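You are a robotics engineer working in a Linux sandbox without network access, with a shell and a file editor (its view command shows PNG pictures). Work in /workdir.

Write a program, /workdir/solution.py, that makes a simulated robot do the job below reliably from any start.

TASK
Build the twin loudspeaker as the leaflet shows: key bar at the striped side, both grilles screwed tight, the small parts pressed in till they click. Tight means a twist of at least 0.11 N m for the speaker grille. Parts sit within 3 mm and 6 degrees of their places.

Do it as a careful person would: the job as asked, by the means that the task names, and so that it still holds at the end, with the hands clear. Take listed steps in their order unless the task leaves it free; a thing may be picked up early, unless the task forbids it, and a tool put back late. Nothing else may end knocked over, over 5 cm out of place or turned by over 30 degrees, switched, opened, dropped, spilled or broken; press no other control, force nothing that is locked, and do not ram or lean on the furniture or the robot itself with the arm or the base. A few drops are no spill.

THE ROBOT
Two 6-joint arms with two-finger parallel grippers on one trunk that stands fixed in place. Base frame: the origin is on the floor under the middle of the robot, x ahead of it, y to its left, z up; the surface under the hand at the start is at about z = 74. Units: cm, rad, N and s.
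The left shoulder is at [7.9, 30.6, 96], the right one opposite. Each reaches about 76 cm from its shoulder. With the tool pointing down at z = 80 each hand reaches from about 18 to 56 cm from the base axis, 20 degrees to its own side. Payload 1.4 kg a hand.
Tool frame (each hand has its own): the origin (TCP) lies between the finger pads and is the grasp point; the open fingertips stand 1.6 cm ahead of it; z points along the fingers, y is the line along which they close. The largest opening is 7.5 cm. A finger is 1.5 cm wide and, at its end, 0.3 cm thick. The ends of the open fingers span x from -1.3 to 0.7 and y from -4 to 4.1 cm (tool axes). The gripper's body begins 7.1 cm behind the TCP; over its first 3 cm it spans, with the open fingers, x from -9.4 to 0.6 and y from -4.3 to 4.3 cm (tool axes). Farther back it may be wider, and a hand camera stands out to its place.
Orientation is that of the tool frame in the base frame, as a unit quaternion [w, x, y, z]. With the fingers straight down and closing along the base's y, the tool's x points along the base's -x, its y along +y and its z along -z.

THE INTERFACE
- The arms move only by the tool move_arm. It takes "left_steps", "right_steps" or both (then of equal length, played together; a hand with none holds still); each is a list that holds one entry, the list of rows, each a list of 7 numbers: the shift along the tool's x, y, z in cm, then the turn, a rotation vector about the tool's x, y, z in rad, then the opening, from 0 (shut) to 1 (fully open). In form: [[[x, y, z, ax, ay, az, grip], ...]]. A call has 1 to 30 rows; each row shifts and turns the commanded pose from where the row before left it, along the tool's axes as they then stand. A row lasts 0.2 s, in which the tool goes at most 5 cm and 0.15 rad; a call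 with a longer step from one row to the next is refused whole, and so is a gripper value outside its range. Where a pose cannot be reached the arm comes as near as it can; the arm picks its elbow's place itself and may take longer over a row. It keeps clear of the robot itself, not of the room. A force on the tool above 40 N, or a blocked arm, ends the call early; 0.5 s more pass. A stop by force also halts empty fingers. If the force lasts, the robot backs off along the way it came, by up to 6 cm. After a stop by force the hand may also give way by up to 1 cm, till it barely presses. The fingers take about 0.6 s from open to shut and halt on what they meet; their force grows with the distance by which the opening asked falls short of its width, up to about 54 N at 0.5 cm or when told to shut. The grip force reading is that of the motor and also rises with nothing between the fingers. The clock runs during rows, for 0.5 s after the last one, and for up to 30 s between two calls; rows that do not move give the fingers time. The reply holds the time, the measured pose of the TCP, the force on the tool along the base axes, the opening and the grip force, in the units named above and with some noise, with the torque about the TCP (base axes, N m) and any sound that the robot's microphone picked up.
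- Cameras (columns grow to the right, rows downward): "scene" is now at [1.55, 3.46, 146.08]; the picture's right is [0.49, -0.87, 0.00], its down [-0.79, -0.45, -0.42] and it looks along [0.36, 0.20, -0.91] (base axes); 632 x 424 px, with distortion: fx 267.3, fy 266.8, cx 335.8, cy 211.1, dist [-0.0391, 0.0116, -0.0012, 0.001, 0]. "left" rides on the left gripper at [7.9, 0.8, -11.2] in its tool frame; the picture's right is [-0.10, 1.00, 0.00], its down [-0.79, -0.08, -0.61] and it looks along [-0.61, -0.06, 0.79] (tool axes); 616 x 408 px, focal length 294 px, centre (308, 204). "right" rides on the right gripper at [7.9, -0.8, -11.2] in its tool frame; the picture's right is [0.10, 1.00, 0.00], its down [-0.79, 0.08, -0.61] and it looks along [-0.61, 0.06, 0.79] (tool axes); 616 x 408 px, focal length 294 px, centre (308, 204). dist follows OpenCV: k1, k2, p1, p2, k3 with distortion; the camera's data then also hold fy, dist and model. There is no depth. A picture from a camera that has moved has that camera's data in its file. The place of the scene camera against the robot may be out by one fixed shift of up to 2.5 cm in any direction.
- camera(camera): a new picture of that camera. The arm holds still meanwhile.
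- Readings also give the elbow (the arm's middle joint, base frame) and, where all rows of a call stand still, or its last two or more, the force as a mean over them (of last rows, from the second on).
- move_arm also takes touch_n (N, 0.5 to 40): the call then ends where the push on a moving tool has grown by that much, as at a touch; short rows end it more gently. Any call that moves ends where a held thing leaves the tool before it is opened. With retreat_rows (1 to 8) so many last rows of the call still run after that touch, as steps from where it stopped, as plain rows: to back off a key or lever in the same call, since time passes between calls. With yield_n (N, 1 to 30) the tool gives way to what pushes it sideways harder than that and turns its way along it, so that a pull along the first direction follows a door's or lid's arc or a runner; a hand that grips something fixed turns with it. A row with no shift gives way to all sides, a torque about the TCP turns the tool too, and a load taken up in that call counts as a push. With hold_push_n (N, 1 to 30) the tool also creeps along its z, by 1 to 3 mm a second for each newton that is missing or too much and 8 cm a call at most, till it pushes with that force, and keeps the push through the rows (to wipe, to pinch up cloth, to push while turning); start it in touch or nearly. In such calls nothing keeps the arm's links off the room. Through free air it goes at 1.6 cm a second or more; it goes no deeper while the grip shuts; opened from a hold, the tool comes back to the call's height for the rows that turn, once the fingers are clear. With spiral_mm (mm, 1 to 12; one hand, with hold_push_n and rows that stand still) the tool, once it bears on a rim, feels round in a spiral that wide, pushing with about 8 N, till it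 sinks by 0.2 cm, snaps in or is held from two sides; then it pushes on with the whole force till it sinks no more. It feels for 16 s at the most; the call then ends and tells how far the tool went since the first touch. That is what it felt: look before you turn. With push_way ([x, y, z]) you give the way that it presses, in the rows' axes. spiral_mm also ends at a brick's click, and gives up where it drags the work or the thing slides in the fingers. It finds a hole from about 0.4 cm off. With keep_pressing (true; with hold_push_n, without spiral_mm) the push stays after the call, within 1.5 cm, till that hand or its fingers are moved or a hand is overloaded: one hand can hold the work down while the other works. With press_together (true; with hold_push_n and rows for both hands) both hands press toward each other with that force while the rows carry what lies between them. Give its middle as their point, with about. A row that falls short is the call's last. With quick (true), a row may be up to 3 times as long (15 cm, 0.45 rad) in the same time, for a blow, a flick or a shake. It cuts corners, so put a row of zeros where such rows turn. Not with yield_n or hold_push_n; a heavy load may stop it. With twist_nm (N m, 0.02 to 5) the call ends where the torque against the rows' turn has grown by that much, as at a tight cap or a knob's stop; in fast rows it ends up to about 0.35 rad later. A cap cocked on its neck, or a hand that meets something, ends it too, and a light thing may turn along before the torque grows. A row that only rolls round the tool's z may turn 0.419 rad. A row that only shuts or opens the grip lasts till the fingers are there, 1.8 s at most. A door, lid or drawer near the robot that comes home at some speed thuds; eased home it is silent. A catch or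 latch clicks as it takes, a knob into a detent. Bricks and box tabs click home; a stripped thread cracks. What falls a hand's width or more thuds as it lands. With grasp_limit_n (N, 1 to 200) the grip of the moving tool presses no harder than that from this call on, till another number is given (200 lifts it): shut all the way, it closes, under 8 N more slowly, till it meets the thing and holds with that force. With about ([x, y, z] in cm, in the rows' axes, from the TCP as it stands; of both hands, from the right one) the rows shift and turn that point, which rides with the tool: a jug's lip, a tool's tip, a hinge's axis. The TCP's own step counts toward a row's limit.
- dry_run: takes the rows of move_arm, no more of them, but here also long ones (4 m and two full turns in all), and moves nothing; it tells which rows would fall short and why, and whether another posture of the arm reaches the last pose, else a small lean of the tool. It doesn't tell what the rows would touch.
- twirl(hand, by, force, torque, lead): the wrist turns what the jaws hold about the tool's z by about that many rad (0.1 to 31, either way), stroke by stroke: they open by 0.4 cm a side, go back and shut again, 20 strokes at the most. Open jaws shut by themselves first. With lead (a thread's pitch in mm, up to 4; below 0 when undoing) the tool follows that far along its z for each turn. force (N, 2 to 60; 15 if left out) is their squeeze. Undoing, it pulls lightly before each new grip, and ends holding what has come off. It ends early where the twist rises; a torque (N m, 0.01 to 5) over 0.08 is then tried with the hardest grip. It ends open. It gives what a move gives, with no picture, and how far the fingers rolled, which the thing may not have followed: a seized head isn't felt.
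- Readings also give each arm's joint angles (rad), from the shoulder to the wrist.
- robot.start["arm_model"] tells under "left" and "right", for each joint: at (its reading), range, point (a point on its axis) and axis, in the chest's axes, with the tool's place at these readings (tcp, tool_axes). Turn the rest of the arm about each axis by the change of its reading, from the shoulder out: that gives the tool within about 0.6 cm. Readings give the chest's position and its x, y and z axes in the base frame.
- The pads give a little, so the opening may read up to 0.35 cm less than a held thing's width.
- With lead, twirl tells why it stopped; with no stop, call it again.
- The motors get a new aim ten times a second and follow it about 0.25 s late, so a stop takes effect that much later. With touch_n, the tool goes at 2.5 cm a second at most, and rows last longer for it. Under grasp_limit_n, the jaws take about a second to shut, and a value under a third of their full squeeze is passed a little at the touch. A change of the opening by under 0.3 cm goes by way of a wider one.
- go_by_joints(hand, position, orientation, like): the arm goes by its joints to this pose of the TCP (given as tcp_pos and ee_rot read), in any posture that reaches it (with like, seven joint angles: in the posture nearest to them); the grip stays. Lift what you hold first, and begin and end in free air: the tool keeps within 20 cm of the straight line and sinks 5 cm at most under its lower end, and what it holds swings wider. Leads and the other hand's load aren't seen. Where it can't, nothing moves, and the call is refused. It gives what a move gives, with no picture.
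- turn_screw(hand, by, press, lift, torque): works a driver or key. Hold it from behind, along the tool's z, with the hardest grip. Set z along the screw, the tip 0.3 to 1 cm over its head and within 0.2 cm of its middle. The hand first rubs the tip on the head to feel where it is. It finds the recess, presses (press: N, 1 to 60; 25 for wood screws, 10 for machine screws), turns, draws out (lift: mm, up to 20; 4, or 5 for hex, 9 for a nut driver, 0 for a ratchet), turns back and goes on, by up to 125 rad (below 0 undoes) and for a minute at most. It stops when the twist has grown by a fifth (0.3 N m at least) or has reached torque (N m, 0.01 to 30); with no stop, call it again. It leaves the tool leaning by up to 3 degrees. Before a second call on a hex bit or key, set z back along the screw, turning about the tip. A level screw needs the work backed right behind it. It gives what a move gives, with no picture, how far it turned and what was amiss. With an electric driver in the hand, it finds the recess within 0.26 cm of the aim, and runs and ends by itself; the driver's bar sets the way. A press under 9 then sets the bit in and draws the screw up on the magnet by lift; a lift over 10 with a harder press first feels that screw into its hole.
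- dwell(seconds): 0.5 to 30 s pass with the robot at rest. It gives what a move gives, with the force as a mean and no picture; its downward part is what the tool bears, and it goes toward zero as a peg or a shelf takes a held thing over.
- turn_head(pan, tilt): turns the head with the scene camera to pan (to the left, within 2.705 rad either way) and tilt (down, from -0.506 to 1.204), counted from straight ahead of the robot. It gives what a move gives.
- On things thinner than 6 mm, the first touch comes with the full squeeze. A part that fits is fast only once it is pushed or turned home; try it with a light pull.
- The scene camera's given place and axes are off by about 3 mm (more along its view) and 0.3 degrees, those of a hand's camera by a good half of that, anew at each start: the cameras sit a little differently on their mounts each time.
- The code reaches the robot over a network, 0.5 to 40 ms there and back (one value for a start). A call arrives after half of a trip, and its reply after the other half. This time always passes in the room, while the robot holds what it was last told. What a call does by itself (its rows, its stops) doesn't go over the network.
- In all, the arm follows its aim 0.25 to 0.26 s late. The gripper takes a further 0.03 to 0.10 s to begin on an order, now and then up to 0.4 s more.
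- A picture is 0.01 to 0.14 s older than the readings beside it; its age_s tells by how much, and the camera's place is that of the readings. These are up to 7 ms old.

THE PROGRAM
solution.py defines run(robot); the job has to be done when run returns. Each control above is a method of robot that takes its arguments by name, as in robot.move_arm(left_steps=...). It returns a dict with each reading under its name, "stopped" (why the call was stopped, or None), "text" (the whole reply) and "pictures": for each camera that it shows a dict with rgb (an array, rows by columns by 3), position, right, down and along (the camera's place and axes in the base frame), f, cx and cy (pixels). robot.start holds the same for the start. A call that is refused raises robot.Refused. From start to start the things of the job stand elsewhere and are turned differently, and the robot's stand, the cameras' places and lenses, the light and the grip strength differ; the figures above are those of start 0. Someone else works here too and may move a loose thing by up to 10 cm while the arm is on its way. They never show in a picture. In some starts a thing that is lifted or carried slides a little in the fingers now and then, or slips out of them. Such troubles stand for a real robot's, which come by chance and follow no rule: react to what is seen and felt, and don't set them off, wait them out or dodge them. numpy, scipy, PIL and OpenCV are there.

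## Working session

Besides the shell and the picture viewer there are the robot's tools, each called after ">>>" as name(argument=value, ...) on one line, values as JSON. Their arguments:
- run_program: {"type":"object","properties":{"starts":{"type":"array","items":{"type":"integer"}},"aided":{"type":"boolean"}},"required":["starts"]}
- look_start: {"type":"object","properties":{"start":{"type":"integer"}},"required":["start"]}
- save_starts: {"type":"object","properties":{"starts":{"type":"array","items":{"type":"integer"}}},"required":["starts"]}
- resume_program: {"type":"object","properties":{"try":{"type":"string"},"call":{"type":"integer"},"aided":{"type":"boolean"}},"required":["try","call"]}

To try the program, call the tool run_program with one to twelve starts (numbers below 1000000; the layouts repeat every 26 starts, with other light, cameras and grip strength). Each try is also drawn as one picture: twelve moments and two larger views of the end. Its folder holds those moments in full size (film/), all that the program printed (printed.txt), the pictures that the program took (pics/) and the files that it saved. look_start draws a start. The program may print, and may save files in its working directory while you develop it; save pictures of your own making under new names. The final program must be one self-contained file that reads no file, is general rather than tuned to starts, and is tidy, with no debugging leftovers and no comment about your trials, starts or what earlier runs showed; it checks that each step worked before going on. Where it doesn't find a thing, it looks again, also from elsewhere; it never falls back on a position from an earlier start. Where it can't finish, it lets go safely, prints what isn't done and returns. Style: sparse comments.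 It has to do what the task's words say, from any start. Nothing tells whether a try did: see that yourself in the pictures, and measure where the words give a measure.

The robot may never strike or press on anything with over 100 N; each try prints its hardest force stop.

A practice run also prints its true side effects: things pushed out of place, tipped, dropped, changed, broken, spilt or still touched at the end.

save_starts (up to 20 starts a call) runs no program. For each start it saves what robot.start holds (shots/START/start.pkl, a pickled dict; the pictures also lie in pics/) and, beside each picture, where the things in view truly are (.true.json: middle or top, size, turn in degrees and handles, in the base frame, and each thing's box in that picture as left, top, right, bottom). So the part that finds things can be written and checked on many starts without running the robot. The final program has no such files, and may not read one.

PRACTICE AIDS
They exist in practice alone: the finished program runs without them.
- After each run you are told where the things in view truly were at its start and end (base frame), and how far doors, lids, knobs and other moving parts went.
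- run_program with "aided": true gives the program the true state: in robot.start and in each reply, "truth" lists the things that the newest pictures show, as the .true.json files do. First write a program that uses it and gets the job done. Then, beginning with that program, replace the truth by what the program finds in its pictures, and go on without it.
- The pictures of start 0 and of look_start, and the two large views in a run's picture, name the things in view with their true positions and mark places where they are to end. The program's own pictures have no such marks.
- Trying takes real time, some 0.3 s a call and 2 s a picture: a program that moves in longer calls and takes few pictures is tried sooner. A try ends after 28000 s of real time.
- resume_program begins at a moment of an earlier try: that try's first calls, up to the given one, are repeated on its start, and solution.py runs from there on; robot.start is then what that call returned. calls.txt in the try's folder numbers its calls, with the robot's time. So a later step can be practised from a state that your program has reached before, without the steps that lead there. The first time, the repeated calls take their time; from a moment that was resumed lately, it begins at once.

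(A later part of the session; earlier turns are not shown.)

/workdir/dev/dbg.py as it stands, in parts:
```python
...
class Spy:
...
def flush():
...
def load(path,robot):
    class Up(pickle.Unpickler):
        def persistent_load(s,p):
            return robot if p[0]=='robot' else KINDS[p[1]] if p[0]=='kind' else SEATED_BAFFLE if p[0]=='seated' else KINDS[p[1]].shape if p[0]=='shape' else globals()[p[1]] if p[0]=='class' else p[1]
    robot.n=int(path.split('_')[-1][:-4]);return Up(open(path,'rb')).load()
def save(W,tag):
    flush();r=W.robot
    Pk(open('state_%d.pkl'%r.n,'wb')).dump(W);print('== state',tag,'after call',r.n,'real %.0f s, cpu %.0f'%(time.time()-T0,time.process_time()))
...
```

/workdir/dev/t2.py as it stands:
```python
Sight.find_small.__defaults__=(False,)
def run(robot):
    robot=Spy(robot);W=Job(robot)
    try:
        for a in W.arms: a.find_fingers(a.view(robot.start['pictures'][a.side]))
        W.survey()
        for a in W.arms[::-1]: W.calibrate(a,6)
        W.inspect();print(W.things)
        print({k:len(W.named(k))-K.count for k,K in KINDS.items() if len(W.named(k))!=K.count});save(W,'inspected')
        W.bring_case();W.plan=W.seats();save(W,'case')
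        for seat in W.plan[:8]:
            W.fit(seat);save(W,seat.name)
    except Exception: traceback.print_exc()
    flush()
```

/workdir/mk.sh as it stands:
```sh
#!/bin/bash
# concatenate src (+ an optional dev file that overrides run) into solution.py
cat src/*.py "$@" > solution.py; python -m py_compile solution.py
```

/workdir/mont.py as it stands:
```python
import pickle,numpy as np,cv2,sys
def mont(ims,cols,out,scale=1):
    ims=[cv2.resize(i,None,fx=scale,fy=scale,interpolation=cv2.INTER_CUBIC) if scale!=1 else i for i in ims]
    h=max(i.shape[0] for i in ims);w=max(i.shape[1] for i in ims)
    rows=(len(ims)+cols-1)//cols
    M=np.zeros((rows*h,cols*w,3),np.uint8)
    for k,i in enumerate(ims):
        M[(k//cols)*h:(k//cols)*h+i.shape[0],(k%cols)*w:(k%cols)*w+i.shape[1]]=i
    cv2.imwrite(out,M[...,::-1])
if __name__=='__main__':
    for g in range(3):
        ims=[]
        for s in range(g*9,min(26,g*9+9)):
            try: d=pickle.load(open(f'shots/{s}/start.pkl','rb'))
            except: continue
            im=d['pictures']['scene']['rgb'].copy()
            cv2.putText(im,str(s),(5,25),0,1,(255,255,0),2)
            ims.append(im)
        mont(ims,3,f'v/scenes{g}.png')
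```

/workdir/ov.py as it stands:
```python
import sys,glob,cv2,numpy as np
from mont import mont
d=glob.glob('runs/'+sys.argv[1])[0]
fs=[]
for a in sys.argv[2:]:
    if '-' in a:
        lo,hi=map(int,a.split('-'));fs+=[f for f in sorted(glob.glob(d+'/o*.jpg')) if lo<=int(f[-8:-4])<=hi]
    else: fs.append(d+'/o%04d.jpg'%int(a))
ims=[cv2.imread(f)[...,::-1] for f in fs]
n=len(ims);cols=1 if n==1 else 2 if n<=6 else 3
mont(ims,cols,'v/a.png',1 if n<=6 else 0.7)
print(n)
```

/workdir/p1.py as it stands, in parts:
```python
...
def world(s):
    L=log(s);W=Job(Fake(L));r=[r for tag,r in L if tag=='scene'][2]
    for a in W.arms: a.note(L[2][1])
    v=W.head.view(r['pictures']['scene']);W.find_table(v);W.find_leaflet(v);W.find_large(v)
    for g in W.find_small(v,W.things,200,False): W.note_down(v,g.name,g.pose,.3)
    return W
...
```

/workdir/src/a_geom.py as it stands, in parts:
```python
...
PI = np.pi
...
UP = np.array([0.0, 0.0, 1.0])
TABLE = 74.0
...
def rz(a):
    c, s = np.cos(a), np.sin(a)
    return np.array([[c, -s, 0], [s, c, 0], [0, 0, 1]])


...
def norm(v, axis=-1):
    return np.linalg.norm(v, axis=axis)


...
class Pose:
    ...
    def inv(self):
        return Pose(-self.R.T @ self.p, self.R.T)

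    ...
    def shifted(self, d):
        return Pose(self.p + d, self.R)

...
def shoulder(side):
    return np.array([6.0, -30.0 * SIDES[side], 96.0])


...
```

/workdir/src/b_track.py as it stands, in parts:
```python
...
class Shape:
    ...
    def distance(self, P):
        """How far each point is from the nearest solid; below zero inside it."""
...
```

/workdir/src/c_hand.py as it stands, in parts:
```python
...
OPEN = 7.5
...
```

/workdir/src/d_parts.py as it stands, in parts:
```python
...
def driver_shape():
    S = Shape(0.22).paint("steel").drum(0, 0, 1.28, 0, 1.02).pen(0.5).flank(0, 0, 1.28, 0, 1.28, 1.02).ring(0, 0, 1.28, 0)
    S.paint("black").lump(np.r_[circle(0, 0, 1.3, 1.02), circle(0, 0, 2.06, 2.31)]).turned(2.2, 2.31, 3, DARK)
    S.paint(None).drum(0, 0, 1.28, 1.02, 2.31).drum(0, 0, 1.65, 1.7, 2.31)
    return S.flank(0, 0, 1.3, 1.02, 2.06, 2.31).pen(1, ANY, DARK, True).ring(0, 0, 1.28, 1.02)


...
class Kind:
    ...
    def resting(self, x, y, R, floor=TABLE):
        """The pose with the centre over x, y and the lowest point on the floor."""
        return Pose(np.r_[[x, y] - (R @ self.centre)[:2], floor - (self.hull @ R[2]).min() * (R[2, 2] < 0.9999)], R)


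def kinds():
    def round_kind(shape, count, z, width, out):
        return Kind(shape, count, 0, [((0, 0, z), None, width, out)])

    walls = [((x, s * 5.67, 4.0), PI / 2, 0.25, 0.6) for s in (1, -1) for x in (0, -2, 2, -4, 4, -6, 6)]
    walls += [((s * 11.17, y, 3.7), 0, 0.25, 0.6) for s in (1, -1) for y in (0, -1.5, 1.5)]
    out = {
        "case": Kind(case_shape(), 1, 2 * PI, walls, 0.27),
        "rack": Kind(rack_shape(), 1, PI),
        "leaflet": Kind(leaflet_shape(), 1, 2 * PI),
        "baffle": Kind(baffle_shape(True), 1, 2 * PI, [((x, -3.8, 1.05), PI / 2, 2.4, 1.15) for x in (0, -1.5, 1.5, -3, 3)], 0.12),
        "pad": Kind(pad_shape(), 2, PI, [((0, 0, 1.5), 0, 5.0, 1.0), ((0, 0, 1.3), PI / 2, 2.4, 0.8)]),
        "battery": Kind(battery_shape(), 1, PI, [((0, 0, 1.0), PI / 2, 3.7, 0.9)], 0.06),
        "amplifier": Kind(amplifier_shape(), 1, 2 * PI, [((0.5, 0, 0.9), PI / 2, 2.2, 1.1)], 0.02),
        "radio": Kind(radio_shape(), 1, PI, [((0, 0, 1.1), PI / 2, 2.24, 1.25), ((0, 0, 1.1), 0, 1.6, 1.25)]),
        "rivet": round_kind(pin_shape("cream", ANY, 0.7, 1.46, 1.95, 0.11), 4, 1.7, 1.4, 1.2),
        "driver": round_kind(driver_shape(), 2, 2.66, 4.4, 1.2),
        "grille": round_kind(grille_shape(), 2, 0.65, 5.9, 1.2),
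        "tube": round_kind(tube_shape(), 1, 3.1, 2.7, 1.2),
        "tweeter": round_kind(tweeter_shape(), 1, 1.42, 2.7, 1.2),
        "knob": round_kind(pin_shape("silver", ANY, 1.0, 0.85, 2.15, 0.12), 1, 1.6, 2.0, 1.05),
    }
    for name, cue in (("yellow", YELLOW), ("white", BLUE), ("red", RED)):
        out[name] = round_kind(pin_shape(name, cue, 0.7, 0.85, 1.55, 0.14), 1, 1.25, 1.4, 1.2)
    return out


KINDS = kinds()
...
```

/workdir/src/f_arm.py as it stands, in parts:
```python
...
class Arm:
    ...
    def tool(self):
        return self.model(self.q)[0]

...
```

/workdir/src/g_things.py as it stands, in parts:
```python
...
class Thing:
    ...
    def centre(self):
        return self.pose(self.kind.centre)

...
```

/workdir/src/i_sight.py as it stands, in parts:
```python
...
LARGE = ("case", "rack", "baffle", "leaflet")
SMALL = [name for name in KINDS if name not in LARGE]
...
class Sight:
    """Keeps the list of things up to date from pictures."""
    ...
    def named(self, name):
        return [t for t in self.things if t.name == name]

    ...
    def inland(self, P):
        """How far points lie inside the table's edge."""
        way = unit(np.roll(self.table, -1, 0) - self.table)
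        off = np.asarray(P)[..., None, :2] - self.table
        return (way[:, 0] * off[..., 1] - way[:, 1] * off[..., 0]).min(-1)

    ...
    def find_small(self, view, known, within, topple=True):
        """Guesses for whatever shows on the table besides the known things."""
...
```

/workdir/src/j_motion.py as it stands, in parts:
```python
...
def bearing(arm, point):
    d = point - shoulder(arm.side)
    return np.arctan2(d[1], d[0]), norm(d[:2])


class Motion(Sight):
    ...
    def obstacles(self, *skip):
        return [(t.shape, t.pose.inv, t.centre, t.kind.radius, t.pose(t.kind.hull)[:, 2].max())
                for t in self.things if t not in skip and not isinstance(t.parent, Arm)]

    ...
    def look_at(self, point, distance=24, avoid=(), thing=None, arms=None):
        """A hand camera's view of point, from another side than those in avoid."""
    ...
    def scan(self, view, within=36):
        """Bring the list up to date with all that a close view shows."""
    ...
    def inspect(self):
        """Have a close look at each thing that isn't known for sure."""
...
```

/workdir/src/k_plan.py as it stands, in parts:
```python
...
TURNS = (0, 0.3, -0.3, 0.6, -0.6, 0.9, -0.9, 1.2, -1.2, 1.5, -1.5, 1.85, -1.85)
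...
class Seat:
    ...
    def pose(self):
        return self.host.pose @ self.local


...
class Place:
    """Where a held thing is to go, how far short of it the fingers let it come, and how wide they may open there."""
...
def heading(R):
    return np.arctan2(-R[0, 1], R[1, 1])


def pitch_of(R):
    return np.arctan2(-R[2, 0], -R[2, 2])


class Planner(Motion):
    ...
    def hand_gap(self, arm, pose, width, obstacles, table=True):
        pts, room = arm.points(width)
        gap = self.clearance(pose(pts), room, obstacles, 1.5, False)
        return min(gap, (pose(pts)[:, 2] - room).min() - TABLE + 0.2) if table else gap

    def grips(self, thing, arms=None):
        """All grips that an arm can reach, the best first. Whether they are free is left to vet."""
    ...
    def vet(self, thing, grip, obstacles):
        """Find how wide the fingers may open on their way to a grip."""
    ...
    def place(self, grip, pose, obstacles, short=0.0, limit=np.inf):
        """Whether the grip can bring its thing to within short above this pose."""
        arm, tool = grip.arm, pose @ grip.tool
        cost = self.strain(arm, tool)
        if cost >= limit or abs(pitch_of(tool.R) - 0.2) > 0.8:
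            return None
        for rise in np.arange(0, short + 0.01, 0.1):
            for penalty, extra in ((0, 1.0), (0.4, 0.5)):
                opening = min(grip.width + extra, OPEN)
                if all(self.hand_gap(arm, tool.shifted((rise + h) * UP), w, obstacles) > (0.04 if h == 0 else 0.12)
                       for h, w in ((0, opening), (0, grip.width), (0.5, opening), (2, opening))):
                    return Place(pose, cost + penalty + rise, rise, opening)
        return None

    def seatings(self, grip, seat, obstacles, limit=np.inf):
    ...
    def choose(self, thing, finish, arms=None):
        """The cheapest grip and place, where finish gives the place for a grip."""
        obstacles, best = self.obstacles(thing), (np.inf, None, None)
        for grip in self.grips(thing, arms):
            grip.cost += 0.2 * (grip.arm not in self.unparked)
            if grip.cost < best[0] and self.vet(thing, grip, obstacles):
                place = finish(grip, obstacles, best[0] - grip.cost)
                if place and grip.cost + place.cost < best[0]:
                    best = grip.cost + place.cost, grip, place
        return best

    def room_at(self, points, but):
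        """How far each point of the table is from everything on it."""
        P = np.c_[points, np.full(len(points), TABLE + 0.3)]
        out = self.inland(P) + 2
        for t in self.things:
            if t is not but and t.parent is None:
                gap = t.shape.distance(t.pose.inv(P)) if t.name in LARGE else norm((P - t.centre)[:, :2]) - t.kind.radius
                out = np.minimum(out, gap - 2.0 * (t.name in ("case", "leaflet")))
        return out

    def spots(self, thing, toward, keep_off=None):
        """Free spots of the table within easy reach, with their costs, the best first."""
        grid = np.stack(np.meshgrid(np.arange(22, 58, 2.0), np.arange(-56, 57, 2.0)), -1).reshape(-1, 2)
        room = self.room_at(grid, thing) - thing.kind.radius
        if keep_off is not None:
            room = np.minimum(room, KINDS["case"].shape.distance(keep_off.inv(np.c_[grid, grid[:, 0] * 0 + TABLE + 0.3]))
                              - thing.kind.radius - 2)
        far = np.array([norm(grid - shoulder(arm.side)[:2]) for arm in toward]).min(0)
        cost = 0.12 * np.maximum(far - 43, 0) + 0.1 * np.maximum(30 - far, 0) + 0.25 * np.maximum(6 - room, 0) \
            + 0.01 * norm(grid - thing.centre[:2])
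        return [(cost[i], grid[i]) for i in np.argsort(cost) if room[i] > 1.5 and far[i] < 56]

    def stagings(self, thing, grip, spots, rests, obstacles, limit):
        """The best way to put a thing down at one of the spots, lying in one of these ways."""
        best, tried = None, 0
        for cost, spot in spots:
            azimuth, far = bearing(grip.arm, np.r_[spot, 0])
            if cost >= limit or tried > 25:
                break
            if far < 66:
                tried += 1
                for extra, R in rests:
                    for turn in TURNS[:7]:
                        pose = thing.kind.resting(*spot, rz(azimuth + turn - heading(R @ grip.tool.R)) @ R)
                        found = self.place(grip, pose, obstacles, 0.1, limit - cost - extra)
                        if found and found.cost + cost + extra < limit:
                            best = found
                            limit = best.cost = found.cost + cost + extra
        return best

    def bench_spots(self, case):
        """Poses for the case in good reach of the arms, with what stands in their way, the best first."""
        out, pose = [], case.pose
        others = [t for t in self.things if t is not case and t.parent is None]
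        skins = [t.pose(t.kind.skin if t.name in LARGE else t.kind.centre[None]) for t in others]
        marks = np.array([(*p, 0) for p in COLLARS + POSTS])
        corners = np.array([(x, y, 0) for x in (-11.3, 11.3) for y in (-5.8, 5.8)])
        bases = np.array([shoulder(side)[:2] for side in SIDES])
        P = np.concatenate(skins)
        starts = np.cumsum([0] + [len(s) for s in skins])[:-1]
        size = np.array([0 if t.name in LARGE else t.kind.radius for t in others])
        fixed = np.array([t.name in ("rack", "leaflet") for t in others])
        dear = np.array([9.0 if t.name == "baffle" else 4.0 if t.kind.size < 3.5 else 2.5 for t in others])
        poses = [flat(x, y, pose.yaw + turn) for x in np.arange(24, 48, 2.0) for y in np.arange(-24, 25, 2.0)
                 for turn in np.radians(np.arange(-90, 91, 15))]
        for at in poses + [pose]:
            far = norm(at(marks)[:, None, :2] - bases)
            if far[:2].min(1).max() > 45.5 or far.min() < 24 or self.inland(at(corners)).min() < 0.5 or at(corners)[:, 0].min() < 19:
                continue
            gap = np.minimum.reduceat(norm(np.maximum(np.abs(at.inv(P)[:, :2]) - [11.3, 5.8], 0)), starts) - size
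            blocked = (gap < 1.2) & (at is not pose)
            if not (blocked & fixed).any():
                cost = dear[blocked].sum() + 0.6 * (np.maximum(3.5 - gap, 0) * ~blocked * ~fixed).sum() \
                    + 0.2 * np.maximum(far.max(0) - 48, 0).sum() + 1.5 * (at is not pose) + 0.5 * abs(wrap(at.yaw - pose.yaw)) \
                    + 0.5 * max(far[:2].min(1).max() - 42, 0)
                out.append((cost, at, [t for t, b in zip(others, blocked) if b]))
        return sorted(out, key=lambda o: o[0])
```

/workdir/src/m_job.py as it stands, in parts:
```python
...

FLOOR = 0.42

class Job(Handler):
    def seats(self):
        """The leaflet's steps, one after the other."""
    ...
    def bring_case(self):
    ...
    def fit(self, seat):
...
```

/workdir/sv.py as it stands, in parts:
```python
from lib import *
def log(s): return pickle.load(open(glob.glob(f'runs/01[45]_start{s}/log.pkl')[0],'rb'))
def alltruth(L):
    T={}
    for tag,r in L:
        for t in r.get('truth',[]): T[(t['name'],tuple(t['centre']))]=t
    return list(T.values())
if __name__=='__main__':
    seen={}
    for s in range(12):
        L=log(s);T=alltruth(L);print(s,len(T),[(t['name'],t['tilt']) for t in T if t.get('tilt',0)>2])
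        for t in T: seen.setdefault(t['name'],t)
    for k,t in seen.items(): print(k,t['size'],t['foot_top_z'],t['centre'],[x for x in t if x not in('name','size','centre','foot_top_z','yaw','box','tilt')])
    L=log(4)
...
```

```bash
cd /workdir; python - <<'E'
p='/workdir/src/k_plan.py';s=open(p).read()
s=s.replace('''        for rise in np.arange(0, short + 0.01, 0.1):
            for penalty, extra in ((0, 1.0), (0.4, 0.5)):
                opening = min(grip.width + extra, OPEN)
                if all(self.hand_gap(arm, tool.shifted((rise + h) * UP), w, obstacles) > (0.04 if h == 0 else 0.12)
                       for h, w in ((0, opening), (0, grip.width), (0.5, opening), (2, opening))):
                    return Place(pose, cost + penalty + rise, rise, opening)
        return None
''','''        rise = 0.0
        while rise <= short and cost + rise < limit:
            gap = self.hand_gap(arm, tool.shifted(rise * UP), grip.width, obstacles)
            for penalty, extra in ((0, 1.0), (0.4, 0.5)) * int(gap > 0.04):
                opening = min(grip.width + extra, OPEN)
                if all(self.hand_gap(arm, tool.shifted((rise + h) * UP), opening, obstacles) > (0.12 if h else 0.04) for h in (0, 0.5, 2)):
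                    return Place(pose, cost + penalty + rise, rise, opening)
            rise += max(0.06, 0.05 - gap)
        return None
''')
s=s.replace('''        obstacles, best = self.obstacles(thing), (np.inf, None, None)
        for grip in self.grips(thing, arms):
            grip.cost += 0.2 * (grip.arm not in self.unparked)
            if grip.cost < best[0] and self.vet(thing, grip, obstacles):
                place = finish(grip, obstacles, best[0] - grip.cost)
                if place and grip.cost + place.cost < best[0]:
                    best = grip.cost + place.cost, grip, place
''','''        obstacles, best, tried = self.obstacles(thing), (np.inf, None, None), []
        for grip in self.grips(thing, arms):
            grip.cost += 0.2 * (grip.arm not in self.unparked)
            alike = [(grip.arm, round(pitch_of(thing.pose.R @ grip.tool.R), 2))] * (not thing.kind.period and thing.pose.tilt < 0.2)
            if grip.cost < best[0] and not any(a in tried for a in alike) and self.vet(thing, grip, obstacles):
                tried += alike * (grip.opening - grip.width > 1.5)
                place = finish(grip, obstacles, best[0] - grip.cost)
                if place and grip.cost + place.cost < best[0]:
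                    best = grip.cost + place.cost, grip, place
''')
open(p,'w').write(s)
p='/workdir/src/d_parts.py';s=open(p).read()
s=s.replace('round_kind(driver_shape(), 2, 2.66, 4.4, 1.2)','round_kind(driver_shape(), 2, 2.8, 4.4, 1.33)')
open(p,'w').write(s)
E
timeout 500 python p1.py 2 | grep -A1 -E "rivet|driver"; ./mk.sh dev/dbg.py dev/t2.py
```

```text
Traceback (most recent call last):
  File "/workdir/p1.py", line 21, in <module>
    W.bring_case();print('%.1fs'%(time.time()-T[0]));T[0]=time.time()
    ~~~~~~~~~~~~^^
  File "/workdir/src/m_job.py", line 40, in bring_case
    self.stage(thing, self.arms, pose)
    ~~~~~~~~~~^^^^^^^^^^^^^^^^^^^^^^^^
  File "/workdir/src/m_job.py", line 24, in stage
    cost, grip, place = self.choose(thing, lambda g, o, limit: self.stagings(thing, g, spots, [(0, np.eye(3))], o, limit))
                        ~~~~~~~~~~~^^^^^^^^^^^^^^^^^^^^^^^^^^^^^^^^^^^^^^^^^^^^^^^^^^^^^^^^^^^^^^^^^^^^^^^^^^^^^^^^^^^^^^^
  File "/workdir/src/k_plan.py", line 145, in choose
    alike = [(grip.arm, round(pitch_of(thing.pose.R @ grip.tool.R), 2))] * (not thing.kind.period and thing.pose.tilt < 0.2)
            ~~~~~~~~~~~~~~~~~~~~~~~~~~~~~~~~~~~~~~~~~~~~~~~~~~~~~~~~~~~~~^~~~~~~~~~~~~~~~~~~~~~~~~~~~~~~~~~~~~~~~~~~~~~~~~~~
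TypeError: can't multiply sequence by non-int of type 'numpy.bool'
```

>>> run_program(starts=[2,1,3,8])

```text
start 2: the program ran to its end; ended at 143 s after 70 calls; force stops 0; side effects: none; picture: runs/016_start2/film.png
truly, at the start (base frame, cm): speaker case middle [53.0, 5.0, 76.5], turned -90.0 degrees; battery pack middle [49.7, 24.8, 74.9], turned 36.0 degrees; amplifier board middle [41.2, 11.5, 74.7], turned 88.0 degrees; damping pad middle [49.3, 33.1, 75.0], turned -110.0 degrees; damping pad middle [35.6, 50.0, 75.0], turned 114.0 degrees; baffle plate middle [36.3, 29.5, 74.7], turned -88.0 degrees; speaker driver middle [32.8, -38.4, 75.5], turned 23.0 degrees; speaker driver middle [40.9, -0.9, 75.5], turned 115.0 degrees; radio module middle [45.7, -35.0, 74.7], turned -166.0 degrees; push rivet middle [57.1, 19.6, 75.0], turned 84.0 degrees; push rivet middle [39.9, -15.6, 75.0], turned -84.0 degrees; push rivet middle [34.4, 9.7, 75.0], turned -67.0 degrees; push rivet middle [44.0, -18.9, 75.0], turned 152.0 degrees; speaker grille middle [40.8, -26.9, 74.6], turned -134.0 degrees; speaker grille middle [45.0, -52.5, 74.6], turned -105.0 degrees; tweeter middle [61.1, -34.0, 75.1], turned 28.0 degrees
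truly, at the end (base frame, cm): speaker case middle [53.0, 5.0, 76.5], turned -90.0 degrees; battery pack middle [49.7, 24.8, 74.9], turned 36.0 degrees; amplifier board middle [49.6, 47.3, 74.7], turned -157.0 degrees; damping pad middle [49.3, 33.1, 75.0], turned -110.0 degrees; damping pad middle [35.6, 50.0, 75.0], turned 114.0 degrees; baffle plate middle [36.3, 29.5, 74.7], turned -88.0 degrees; speaker driver middle [32.8, -38.4, 75.5], turned 23.0 degrees; speaker driver middle [40.9, -0.9, 75.5], turned 115.0 degrees; radio module middle [45.7, -35.0, 74.7], turned -166.0 degrees; push rivet middle [39.9, -15.6, 75.0], turned -84.0 degrees; push rivet middle [34.4, 9.7, 75.0], turned -67.0 degrees; push rivet middle [44.0, -18.9, 75.0], turned 152.0 degrees; speaker grille middle [40.8, -26.9, 74.6], turned -134.0 degrees; speaker grille middle [45.0, -52.5, 74.6], turned -105.0 degrees; tweeter middle [61.1, -34.0, 75.1], turned 28.0 degrees; bass tube middle [64.6, -44.7, 75.7], turned 121.0 degrees
[leaflet at 80.0, 11.0, case at 52.1, 5.5, rack at 53.4, -19.5, baffle at 34.6, 29.9, pad at 48.0, 33.7, pad at 34.1, 50.5, battery at 48.7, 25.4, rivet at 56.0, 20.3, amplifier at 40.3, 12.1, rivet at 33.4, 10.0, driver at 40.1, -0.5, yellow at 35.2, -8.6, red at 43.0, -9.9, rivet at 43.3, -18.4, grille at 40.2, -26.6, radio at 45.2, -34.7, rivet at 39.2, -15.3, grille at 44.7, -52.2, tweeter at 60.6, -33.5, tube at 64.3, -44.2, driver at 32.4, -38.3]
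{'knob': -1, 'white': -1}
== state inspected after call 53 real 111 s, cpu 21
case to [36. 10. 74.] 0.6668894383452655 [amplifier at 40.3, 12.1, rivet at 33.4, 10.0] cost 12.2
stage amplifier at 40.3, 12.1 left pitch 10 [48.27 48.06 74.  ] cost 1.1
  grip miss [ 0.93 -0.9   0.02]
  width 2.15 of 2.2 21.9
   held match 0.64 of 191 1 [-0.36  0.    2.09] [   0.66   -0.03 -156.96]
Traceback (most recent call last):
  File "solution.py", line 2250, in run
    W.bring_case();W.plan=W.seats();save(W,'case')
    ~~~~~~~~~~~~^^
  File "solution.py", line 2157, in bring_case
    self.stage(thing, self.arms, pose)
    ~~~~~~~~~~^^^^^^^^^^^^^^^^^^^^^^^^
  File "solution.py", line 2141, in stage
    cost, grip, place = self.choose(thing, lambda g, o, limit: self.stagings(thing, g, spots, [(0, np.eye(3))], o, limit))
                        ~~~~~~~~~~~^^^^^^^^^^^^^^^^^^^^^^^^^^^^^^^^^^^^^^^^^^^^^^^^^^^^^^^^^^^^^^^^^^^^^^^^^^^^^^^^^^^^^^^
  File "solution.py", line 1881, in choose
    alike = [(grip.arm, round(pitch_of(thing.pose.R @ grip.tool.R), 2))] * (not thing.kind.period and thing.pose.tilt < 0.2)
            ~~~~~~~~~~~~~~~~~~~~~~~~~~~~~~~~~~~~~~~~~~~~~~~~~~~~~~~~~~~~~^~~~~~~~~~~~~~~~~~~~~~~~~~~~~~~~~~~~~~~~~~~~~~~~~~~
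TypeError: can't multiply sequence by non-int of type 'numpy.bool'

start 1: the program ran to its end; ended at 102 s after 52 calls; force stops 0; side effects: none; picture: runs/016_start1/film.png
truly, at the start (base frame, cm): speaker case middle [62.1, -3.2, 76.5], turned -93.0 degrees; battery pack middle [59.1, 14.6, 74.9], turned 146.0 degrees; amplifier board middle [47.7, 43.1, 74.7], turned -156.0 degrees; damping pad middle [65.0, 40.6, 75.0], turned 171.0 degrees; damping pad middle [53.7, 33.3, 75.0], turned 26.0 degrees; baffle plate middle [42.1, 17.2, 74.7], turned 66.0 degrees; speaker driver middle [71.5, -44.2, 75.5], turned 152.0 degrees; speaker driver middle [44.1, -13.2, 75.5], turned 178.0 degrees; radio module middle [32.5, -8.2, 74.7], turned 39.0 degrees; push rivet middle [45.6, -7.9, 75.0], turned 22.0 degrees; push rivet middle [39.1, -33.4, 75.0], turned 111.0 degrees; push rivet middle [37.1, -28.6, 75.0], turned -88.0 degrees; speaker grille middle [46.5, -40.6, 74.6], turned -85.0 degrees; speaker grille middle [33.6, -45.6, 74.6], turned 101.0 degrees; tweeter middle [49.5, -22.6, 75.1], turned 80.0 degrees; bass tube middle [36.1, -23.1, 75.7], turned 1.0 degrees
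truly, at the end (base frame, cm): speaker case middle [62.1, -3.2, 76.5], turned -93.0 degrees; battery pack middle [59.1, 14.6, 74.9], turned 146.0 degrees; amplifier board middle [47.7, 43.1, 74.7], turned -156.0 degrees; damping pad middle [65.0, 40.6, 75.0], turned 171.0 degrees; damping pad middle [53.7, 33.3, 75.0], turned 26.0 degrees; baffle plate middle [42.1, 17.2, 74.7], turned 66.0 degrees; speaker driver middle [71.5, -44.2, 75.5], turned 152.0 degrees; speaker driver middle [44.1, -13.2, 75.5], turned 178.0 degrees; radio module middle [32.5, -8.2, 74.7], turned 39.0 degrees; push rivet middle [45.6, -7.9, 75.0], turned 22.0 degrees; push rivet middle [63.7, -44.5, 75.0], turned -142.0 degrees; push rivet middle [39.1, -33.4, 75.0], turned 111.0 degrees; push rivet middle [37.1, -28.6, 75.0], turned -88.0 degrees; speaker grille middle [46.5, -40.6, 74.6], turned -85.0 degrees; speaker grille middle [33.6, -45.6, 74.6], turned 101.0 degrees; tweeter middle [49.5, -22.6, 75.1], turned 80.0 degrees
[leaflet at 88.6, -0.8, case at 62.1, -3.3, rack at 60.9, -28.6, baffle at 42.6, 16.9, amplifier at 47.5, 43.0, pad at 65.0, 40.5, battery at 59.2, 14.5, pad at 53.8, 33.3, driver at 44.1, -13.2, radio at 32.6, -8.3, red at 42.9, 0.4, white at 38.3, -1.8, rivet at 45.7, -8.0, tweeter at 49.6, -22.7, yellow at 57.1, -53.7, rivet at 63.6, -44.7, grille at 33.6, -45.8, rivet at 37.0, -28.7, rivet at 39.1, -33.6, driver at 71.6, -44.4, grille at 46.5, -40.8, tube at 36.2, -23.2]
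{'knob': -1}
== state inspected after call 52 real 107 s, cpu 20
case to [36. 16. 74.] -92.9907289702799 [baffle at 42.6, 16.9] cost 14.2
Traceback (most recent call last):
  File "solution.py", line 2250, in run
    W.bring_case();W.plan=W.seats();save(W,'case')
    ~~~~~~~~~~~~^^
  File "solution.py", line 2157, in bring_case
    self.stage(thing, self.arms, pose)
    ~~~~~~~~~~^^^^^^^^^^^^^^^^^^^^^^^^
  File "solution.py", line 2143, in stage
    raise Trouble("no way to move the %s" % thing)
<run_path>.Trouble: no way to move the baffle at 42.6, 16.9

start 3: the program ran to its end; ended at 72 s after 40 calls; force stops 0; side effects: none; picture: runs/016_start3/film.png
truly, at the start (base frame, cm): speaker case middle [59.7, 8.7, 76.5], turned -139.0 degrees; battery pack middle [57.3, 30.4, 74.9], turned -12.0 degrees; amplifier board middle [71.1, 33.2, 74.7], turned -112.0 degrees; damping pad middle [58.8, 44.7, 75.0], turned 2.0 degrees; damping pad middle [61.6, 39.1, 75.0], turned -105.0 degrees; baffle plate middle [43.9, 35.7, 74.7], turned -97.0 degrees; speaker driver middle [43.1, -2.1, 75.5], turned -165.0 degrees; speaker driver middle [43.5, -31.9, 75.5], turned -164.0 degrees; radio module middle [33.6, -13.4, 74.7], turned 143.0 degrees; push rivet middle [68.0, -35.4, 75.0], turned -151.0 degrees; push rivet middle [44.8, 8.1, 75.0], turned 142.0 degrees; push rivet middle [51.3, -9.6, 75.0], turned 51.0 degrees; push rivet middle [41.8, -23.3, 75.0], turned -41.0 degrees; speaker grille middle [72.8, -24.8, 74.6], turned 14.0 degrees; speaker grille middle [51.0, -36.0, 74.6], turned 91.0 degrees; tweeter middle [58.5, -34.7, 75.1], turned -130.0 degrees
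truly, at the end (base frame, cm): speaker case middle [59.7, 8.7, 76.5], turned -139.0 degrees; battery pack middle [57.3, 30.4, 74.9], turned -12.0 degrees; amplifier board middle [71.1, 33.2, 74.7], turned -112.0 degrees; damping pad middle [58.8, 44.7, 75.0], turned 2.0 degrees; damping pad middle [61.6, 39.1, 75.0], turned -105.0 degrees; baffle plate middle [43.9, 35.7, 74.7], turned -97.0 degrees; speaker driver middle [43.1, -2.1, 75.5], turned -165.0 degrees; speaker driver middle [43.5, -31.9, 75.5], turned -164.0 degrees; radio module middle [33.6, -13.4, 74.7], turned 143.0 degrees; push rivet middle [68.0, -35.4, 75.0], turned -151.0 degrees; push rivet middle [44.8, 8.1, 75.0], turned 142.0 degrees; push rivet middle [51.3, -9.6, 75.0], turned 51.0 degrees; push rivet middle [41.8, -23.3, 75.0], turned -41.0 degrees; speaker grille middle [72.8, -24.8, 74.6], turned 14.0 degrees; speaker grille middle [51.0, -36.0, 74.6], turned 91.0 degrees; tweeter middle [58.5, -34.7, 75.1], turned -130.0 degrees
Traceback (most recent call last):
  File "solution.py", line 2248, in run
    W.inspect();print(W.things)
    ~~~~~~~~~^^
  File "solution.py", line 1734, in inspect
    view = self.look_at(np.mean(near + [spot], 0), 20 if before else 26, before, thing)
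  File "solution.py", line 1604, in look_at
    raise Trouble("no way to look at %.0f, %.0f" % tuple(point[:2]))
<run_path>.Trouble: no way to look at 85, 26

start 8: the program ran to its end; ended at 119 s after 60 calls; force stops 0; side effects: none; picture: runs/016_start8/film.png
truly, at the start (base frame, cm): speaker case middle [54.8, -4.7, 76.5], turned -92.0 degrees; battery pack middle [41.6, -5.2, 74.9], turned -71.0 degrees; amplifier board middle [57.4, 15.5, 74.7], turned -72.0 degrees; damping pad middle [50.1, 25.1, 75.0], turned 124.0 degrees; damping pad middle [59.8, 38.3, 75.0], turned -57.0 degrees; baffle plate middle [34.3, 22.8, 74.7], turned 65.0 degrees; speaker driver middle [61.4, -54.3, 75.5], turned 99.0 degrees; speaker driver middle [33.9, 5.2, 75.5], turned -42.0 degrees; radio module middle [39.8, -17.9, 74.7], turned 50.0 degrees; push rivet middle [47.8, 10.1, 75.0], turned 5.0 degrees; push rivet middle [39.1, -52.5, 75.0], turned -25.0 degrees; push rivet middle [48.2, -47.2, 75.0], turned -71.0 degrees; push rivet middle [43.8, -15.4, 75.0], turned 93.0 degrees; speaker grille middle [39.4, -31.9, 74.6], turned -110.0 degrees; speaker grille middle [55.3, -47.0, 74.6], turned 90.0 degrees; tweeter middle [28.0, -33.0, 75.1], turned -177.0 degrees
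truly, at the end (base frame, cm): speaker case middle [54.8, -4.7, 76.5], turned -92.0 degrees; battery pack middle [41.6, -5.2, 74.9], turned -71.0 degrees; amplifier board middle [57.4, 15.5, 74.7], turned -72.0 degrees; damping pad middle [50.1, 25.1, 75.0], turned 124.0 degrees; damping pad middle [59.8, 38.3, 75.0], turned -57.0 degrees; baffle plate middle [34.3, 22.8, 74.7], turned 65.0 degrees; speaker driver middle [33.9, 5.2, 75.5], turned -42.0 degrees; radio module middle [39.8, -17.9, 74.7], turned 50.0 degrees; push rivet middle [47.8, 10.1, 75.0], turned 5.0 degrees; push rivet middle [48.2, -47.2, 75.0], turned -71.0 degrees; push rivet middle [43.8, -15.4, 75.0], turned 93.0 degrees; speaker grille middle [39.4, -31.9, 74.6], turned -110.0 degrees; speaker grille middle [55.3, -47.0, 74.6], turned 90.0 degrees; tweeter middle [28.0, -33.0, 75.1], turned -177.0 degrees; bass tube middle [67.0, -37.1, 75.7], turned -21.0 degrees; red button middle [65.8, -27.8, 74.8], turned 99.0 degrees
[leaflet at 81.4, -11.7, case at 54.5, -5.3, rack at 53.3, -30.7, baffle at 34.8, 22.3, pad at 60.1, 37.4, pad at 50.3, 24.5, rivet at 47.4, 9.8, driver at 33.8, 5.0, battery at 41.3, -5.5, amplifier at 57.6, 14.5, radio at 39.2, -18.3, rivet at 43.2, -15.9, grille at 54.5, -47.8, driver at 60.5, -55.3, tube at 66.4, -38.0, yellow at 66.8, -42.4, rivet at 37.8, -52.9, rivet at 47.0, -47.8, grille at 38.5, -32.4, tweeter at 27.2, -33.3, red at 65.3, -28.7]
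{'knob': -1, 'white': -1}
== state inspected after call 60 real 123 s, cpu 24
case to [32. -4. 74.] -92.56305467392184 [driver at 33.8, 5.0, battery at 41.3, -5.5] cost 8.9
Traceback (most recent call last):
  File "solution.py", line 2250, in run
    W.bring_case();W.plan=W.seats();save(W,'case')
    ~~~~~~~~~~~~^^
  File "solution.py", line 2157, in bring_case
    self.stage(thing, self.arms, pose)
    ~~~~~~~~~~^^^^^^^^^^^^^^^^^^^^^^^^
  File "solution.py", line 2141, in stage
    cost, grip, place = self.choose(thing, lambda g, o, limit: self.stagings(thing, g, spots, [(0, np.eye(3))], o, limit))
                        ~~~~~~~~~~~^^^^^^^^^^^^^^^^^^^^^^^^^^^^^^^^^^^^^^^^^^^^^^^^^^^^^^^^^^^^^^^^^^^^^^^^^^^^^^^^^^^^^^^
  File "solution.py", line 1881, in choose
    alike = [(grip.arm, round(pitch_of(thing.pose.R @ grip.tool.R), 2))] * (not thing.kind.period and thing.pose.tilt < 0.2)
            ~~~~~~~~~~~~~~~~~~~~~~~~~~~~~~~~~~~~~~~~~~~~~~~~~~~~~~~~~~~~~^~~~~~~~~~~~~~~~~~~~~~~~~~~~~~~~~~~~~~~~~~~~~~~~~~~
TypeError: can't multiply sequence by non-int of type 'numpy.bool'
```

```bash
cd /workdir; python - <<'E'
p='/workdir/src/k_plan.py';s=open(p).read()
s=s.replace("* (not thing.kind.period and thing.pose.tilt < 0.2)","* int(not thing.kind.period and thing.pose.tilt < 0.2)")
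s=s.replace("tried += alike * (grip.opening - grip.width > 1.5)","tried += alike * int(grip.opening - grip.width > 1.5)")
a=s.index("    def spots(self");b=s.index("    def bench_spots")
s=s[:a]+'''    def spots(self, thing, toward, keep_off=None):
        """Free spots of the table within easy reach as cost, place and turn (None for any), the best first."""
        grid = np.stack(np.meshgrid(np.arange(22, 58, 2.0), np.arange(-56, 57, 2.0)), -1).reshape(-1, 2)
        far = np.array([norm(grid - shoulder(arm.side)[:2]) for arm in toward]).min(0)
        grid, far = grid[(far < 56) & (far > 24)], far[(far < 56) & (far > 24)]
        cost = 0.12 * np.maximum(far - 43, 0) + 0.1 * np.maximum(30 - far, 0) + 0.02 * norm(grid - thing.centre[:2])
        if thing.name in SMALL:
            room = self.room_at(grid, thing, keep_off) - thing.kind.radius
            out = [(c + 0.25 * max(5.5 - r, 0), p, None) for c, p, r in zip(cost, grid, room) if r > 1.5]
        else:
            plan = np.array([(x, y, 0) for x in np.linspace(-11, 11, 11) for y in np.linspace(-5.5, 5.5, 6)])
            out = []
            for yaw in np.arange(12) * PI / 12:
                room = self.room_at((grid[:, None] + (plan @ rz(yaw).T)[:, :2]).reshape(-1, 2), thing, keep_off)
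                out += [(c + 0.5 * max(3 - r, 0), p, yaw) for c, p, r in zip(cost, grid, room.reshape(len(grid), -1).min(1)) if r > 1.0]
        return sorted(out, key=lambda o: o[0])

    def stagings(self, thing, grip, spots, rests, obstacles, limit):
        """The best way to put a thing down at one of the spots, lying in one of these ways."""
        best, tried = None, 0
        for cost, spot, yaw in spots:
            azimuth, far = bearing(grip.arm, np.r_[spot, 0])
            if cost >= limit or tried > 25:
                break
            if far < 66:
                tried += 1
                for extra, R in rests:
                    for turn in azimuth - heading(R @ grip.tool.R) + np.array(TURNS[:7]) if yaw is None else (yaw, yaw + PI):
                        found = self.place(grip, thing.kind.resting(*spot, rz(turn) @ R), obstacles, 0.1, limit - cost - extra)
                        if found and found.cost + cost + extra < limit:
                            best = found
                            limit = best.cost = found.cost + cost + extra
        return best

'''+s[b:]
s=s.replace('''    def room_at(self, points, but):
        """How far each point of the table is from everything on it."""
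        P = np.c_[points, np.full(len(points), TABLE + 0.3)]
        out = self.inland(P) + 2
''','''    def room_at(self, points, but, keep_off=None):
        """How far each point of the table is from everything on it, and from the case if it stood at keep_off."""
        P = np.c_[points, np.full(len(points), TABLE + 0.3)]
        out = np.minimum(self.inland(P), P[:, 0] - 19)
        if keep_off is not None:
            out = np.minimum(out, KINDS["case"].shape.distance(keep_off.inv(P)) - 0.5)
''')
s=s.replace('''                gap = t.shape.distance(t.pose.inv(P)) if t.name in LARGE else norm((P - t.centre)[:, :2]) - t.kind.radius
                out = np.minimum(out, gap - 2.0 * (t.name in ("case", "leaflet")))
''','''                lo, hi, Q = t.kind.hull.min(0)[:2], t.kind.hull.max(0)[:2], t.pose.inv(P)[:, :2]
                gap = norm(Q - np.clip(Q, lo, hi)) if t.name in LARGE else norm((P - t.centre)[:, :2]) - t.kind.radius
                out = np.minimum(out, gap - 1.0 * (t.name in ("case", "leaflet")))
''')
s=s.replace('''KINDS["case"].shape.distance(keep_off.inv(P)) - 0.5''','''norm(np.maximum(np.abs(keep_off.inv(P)[:, :2]) - [11.3, 5.8], 0)) - 0.7''')
open(p,'w').write(s)
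E
cat > p2.py <<'E'
from p1 import *
for s in map(int,sys.argv[1:]):
    W=world(s);t0=time.time();print('=====',s,W.named('case'),round(np.degrees(W.named('case')[0].pose.yaw)))
    try: W.bring_case()
    except Trouble as e: print('TROUBLE',e)
    print('%.1fs'%(time.time()-t0))
E
timeout 550 python p2.py 0 1 2 3 4 5 6 7 8 9 10 11
```

```text
===== 0 [case at 39.8, 34.9] 84
0.2s
===== 1 [case at 63.1, -4.6] -93
case to [36. 14. 74.] -92.74107640413646 [baffle at 43.7, 15.5] cost 13.8
stage baffle at 43.7, 15.5 left pitch 10 [35.47 40.   74.  ] cost 2.0
2.1s
===== 2 [case at 54.2, 4.4] -90
case to [30. -6. 74.] -90.1435013177846 [yellow at 37.0, -9.6] cost 7.3
stage yellow at 37.0, -9.6 right pitch 10 [ 34. -24.  74.] cost 0.7
0.8s
===== 3 [case at 58.6, 8.6] -140
case to [40. 16. 74.] 175.25021862758726 [rivet at 43.7, 8.2] cost 10.5
stage rivet at 43.7, 8.2 left pitch 10 [32. -2. 74.] cost 0.5
1.0s
===== 4 [case at 54.2, 14.9] 97
case to [30.  2. 74.] 97.33376756928728 [driver at 27.4, 10.7, driver at 27.3, -9.1] cost 8.2
stage driver at 27.4, 10.7 left pitch 10 [36. 26. 74.] cost 0.4
stage driver at 27.3, -9.1 right pitch 10 [ 36. -34.  74.] cost 0.6
1.4s
===== 5 [case at 54.7, 17.0] -90
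case to [38. 14. 74.] -14.575902817237393 [driver at 36.0, 14.0] cost 7.7
stage driver at 36.0, 14.0 left pitch 10 [48. 42. 74.] cost 0.8
0.8s
===== 6 [case at 57.0, 4.7] 91
case to [38. 18. 74.] 165.51255302707239 [battery at 36.6, 20.8, amplifier at 41.8, 13.6] cost 10.8
stage battery at 36.6, 20.8 left pitch 10 [36. 36. 74.] cost 0.4
stage amplifier at 41.8, 13.6 left pitch 10 [46.28 46.06 74.  ] cost 0.8
0.9s
===== 7 [case at 53.2, 11.4] -98
case to [36.  4. 74.] -158.15627012722942 [driver at 35.4, 6.9] cost 10.3
stage driver at 35.4, 6.9 right pitch 10 [ 30. -14.  74.] cost 0.8
1.2s
===== 8 [case at 56.6, -4.6] -91
case to [32. -4. 74.] -91.42729763202492 [driver at 35.6, 5.3] cost 6.3
stage driver at 35.6, 5.3 left pitch 10 [46. 40. 74.] cost 0.8
0.6s
===== 9 [case at 56.2, 13.4] 0
case to [36. 14. 74.] 15.157939765158169 [] cost 6.9
0.7s
===== 10 [case at 53.9, 5.5] -90
case to [30.  0. 74.] -90.0939170787332 [driver at 35.0, 6.6, knob at 33.6, -0.2] cost 9.2
stage driver at 35.0, 6.6 right pitch 10 [ 36. -36.  74.] cost 0.9
stage knob at 33.6, -0.2 right pitch 10 [ 44. -28.  74.] cost 0.8
1.2s
===== 11 [case at 54.4, 3.2] -92
case to [ 34. -18.  74.] -77.19945066866156 [grille at 35.9, -18.8] cost 10.1
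stage grille at 35.9, -18.8 right pitch 10 [ 40. -48.  74.] cost 0.6
1.0s
```

```bash
cd /workdir; cat > dev/t3.py <<'E'
def run(robot):
    robot=Spy(robot);W=load('/workdir/runs/016_start2/state_53.pkl',robot)
    try:
        W.bring_case();W.plan=W.seats();save(W,'case')
        for seat in W.plan[:8]:
            W.fit(seat);save(W,seat.name)
    except Exception: traceback.print_exc()
    flush()
E
./mk.sh dev/dbg.py dev/t3.py
```

```text
(no output)
```

>>> resume_program(try="016_start2", call=53)

```text
start 2: the program ran to its end; ended at 227 s after 88 calls; force stops 0; side effects: none; picture: runs/017_start2/film.png
truly, at the start (base frame, cm): speaker case middle [53.0, 5.0, 76.5], turned -90.0 degrees; battery pack middle [49.7, 24.8, 74.9], turned 36.0 degrees; amplifier board middle [41.2, 11.5, 74.7], turned 88.0 degrees; damping pad middle [49.3, 33.1, 75.0], turned -110.0 degrees; damping pad middle [35.6, 50.0, 75.0], turned 114.0 degrees; baffle plate middle [36.3, 29.5, 74.7], turned -88.0 degrees; speaker driver middle [32.8, -38.4, 75.5], turned 23.0 degrees; speaker driver middle [40.9, -0.9, 75.5], turned 115.0 degrees; radio module middle [45.7, -35.0, 74.7], turned -166.0 degrees; push rivet middle [57.1, 19.6, 75.0], turned 84.0 degrees; push rivet middle [39.9, -15.6, 75.0], turned -84.0 degrees; push rivet middle [34.4, 9.7, 75.0], turned -67.0 degrees; push rivet middle [44.0, -18.9, 75.0], turned 152.0 degrees; speaker grille middle [40.8, -26.9, 74.6], turned -134.0 degrees; speaker grille middle [45.0, -52.5, 74.6], turned -105.0 degrees; tweeter middle [61.1, -34.0, 75.1], turned 28.0 degrees
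truly, at the end (base frame, cm): speaker case middle [37.4, 9.3, 76.5], turned 0.0 degrees; battery pack middle [54.5, 25.5, 74.9], turned 32.0 degrees; amplifier board middle [47.5, 47.3, 74.7], turned -156.0 degrees; damping pad middle [42.5, 13.2, 75.6], turned 180.0 degrees; damping pad middle [32.5, 13.1, 75.6], turned 0.0 degrees; baffle plate middle [36.3, 29.5, 74.7], turned -88.0 degrees; speaker driver middle [32.8, -38.4, 75.5], turned 23.0 degrees; speaker driver middle [40.9, -0.9, 75.5], turned 115.0 degrees; radio module middle [45.7, -35.0, 74.7], turned -166.0 degrees; push rivet middle [57.1, 19.6, 75.0], turned 84.0 degrees; push rivet middle [39.9, -15.6, 75.0], turned -84.0 degrees; push rivet middle [31.0, -4.2, 75.0], turned -85.0 degrees; push rivet middle [44.0, -18.9, 75.0], turned 152.0 degrees; speaker grille middle [40.8, -26.9, 74.6], turned -134.0 degrees; speaker grille middle [45.0, -52.5, 74.6], turned -105.0 degrees; tweeter middle [61.1, -34.0, 75.1], turned 28.0 degrees
case to [36. 10. 74.] 0.6668894383452655 [amplifier at 40.3, 12.1, rivet at 33.4, 10.0] cost 12.2
stage amplifier at 40.3, 12.1 left pitch 10 [46.27 48.07 74.  ] cost 1.4
  grip miss [0.76 1.38 0.83]
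  width 2.15 of 2.2 22.1
   held match 0.67 of 189 0 [-0.34 -0.    2.01] [   0.45    0.02 -156.26]
stage rivet at 33.4, 10.0 left pitch 10 [30. -4. 74.] cost 0.6
  grip miss [0.67 0.03 0.64]
  width 1.26 of 1.4 22.7
   held match 0.27 of 16 1 [0.27 0.   2.82] [ -0.22   0.01 -18.26]
  grip miss [-0.53  0.41  0.45]
  width 0.27 of 0.25 56.5
   held match 0.64 of 286 2 [0.82 5.66 4.5 ] [-0.83  0.46  1.03]
== state case after call 102 real 195 s, cpu 4
fit pad at 34.1, 50.5 left pitch 10 cost 0.2 short 0.0
  grip miss [ 0.28 -0.57 -0.07]
  width 4.93 of 5.0 21.1
   host match 0.77 of 486 2   held match 0.91 of 63 8 [0.21 0.01 2.4 ] [-1.98 -0.57  1.35]
   host match 0.74 of 242 4   held match 0.95 of 24 0 [0.21 0.01 2.4 ] [0.05 0.2  0.46]
  miss [-0.3  -1.71 12.2 ] [ 0.05  0.2  -0.24] 115
   lowered [0.32 0.32 4.35] [ 0.3  -0.13  0.01] 116
   down [0.24 0.22 0.95] [-0.15 -0.01  0.12] 117
   host match 0.70 of 171 5   held match 0.94 of 24 0 [0.21 0.01 2.4 ] [-0.26 -0.07  0.8 ]
   seen [ 0.8  -0.89  1.47] [-0.24 -0.06  0.1 ] 118
   after match 0.74 of 365 match 0.98 of 34
   left [ 0.65 -0.36  1.59] [0.14 0.05 0.23] 121
== state pad after call 121 real 224 s, cpu 5
fit pad at 48.0, 33.7 left pitch 10 cost 0.3 short 0.0
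  grip miss [ 1.   -0.66  0.84]
  width 4.94 of 5.0 22.0
   host match 0.75 of 507 1   held match 0.88 of 64 2 [0.33 0.01 2.36] [-2.   -1.12  1.3 ]
   host match 0.72 of 255 0   held match 0.89 of 24 0 [0.33 0.01 2.36] [-0.31 -0.11  0.9 ]
  miss [ 0.82 -0.81 11.94] [-0.29 -0.12  0.02] 133
   lowered [-0.02  0.25  2.83] [-0.08 -0.17  0.13] 134
   down [ 0.22 -0.34  0.95] [-0.05 -0.16 -0.04] 135
   host match 0.69 of 212 1   held match 0.95 of 24 0 [0.33 0.01 2.36] [-0.08 -0.2   0.79]
   seen [ 0.83 -0.99  1.53] [-0.05 -0.21 -0.08] 136
   after match 0.70 of 357 match 0.91 of 36
   left [ 0.5  -0.34  1.44] [ 0.51  0.11 -0.47] 139
== state pad after call 139 real 247 s, cpu 6
fit battery at 48.6, 25.5 left pitch 10 cost 0.3 short 0.0
Traceback (most recent call last):
  File "solution.py", line 2253, in run
    W.fit(seat);save(W,seat.name)
    ~~~~~^^^^^^
  File "solution.py", line 2179, in fit
    self.pick(thing, grip)
    ~~~~~~~~~^^^^^^^^^^^^^
  File "solution.py", line 1988, in pick
    raise Lost(thing)
<run_path>.Lost: battery at 48.6, 25.5
```

```bash
cd /workdir; sed -i 's/^FLOOR = 0.42/FLOOR = 0.57/' src/m_job.py; cat > dev/t3.py <<'E'
Sight.find_small.__defaults__=(False,)
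def fit2(W,seat):
    for _ in range(3):
        try: return W.fit(seat)
        except Lost as e:
            t=e.args[0];print('LOST',t);spot=t.centre;t.sure=False
            W.scan(W.look_at(spot,28,[],t));W.inspect();print(W.named(seat.name))
def run(robot):
    robot=Spy(robot);W=load('/workdir/runs/017_start2/state_139.pkl',robot)
    try:
        for seat in W.plan[2:12]:
            if seat.name=='battery': seat.local.p[2]=FLOOR
            if seat.name=='radio': seat.host=W.named('amplifier')[0]
            fit2(W,seat);save(W,seat.name)
    except Exception: traceback.print_exc()
    flush()
E
./mk.sh dev/dbg.py dev/t3.py; tail -3 runs/017_start2/calls.txt; head -3 runs/017_start2/calls.txt;  python ov.py 017_start2 70-141
```

```text
139 221.1 s camera
140 226.9 s move_arm
141 226.9 s camera
1 4.7 s move_arm
2 8.0 s move_arm
3 9.1 s turn_head
22
```

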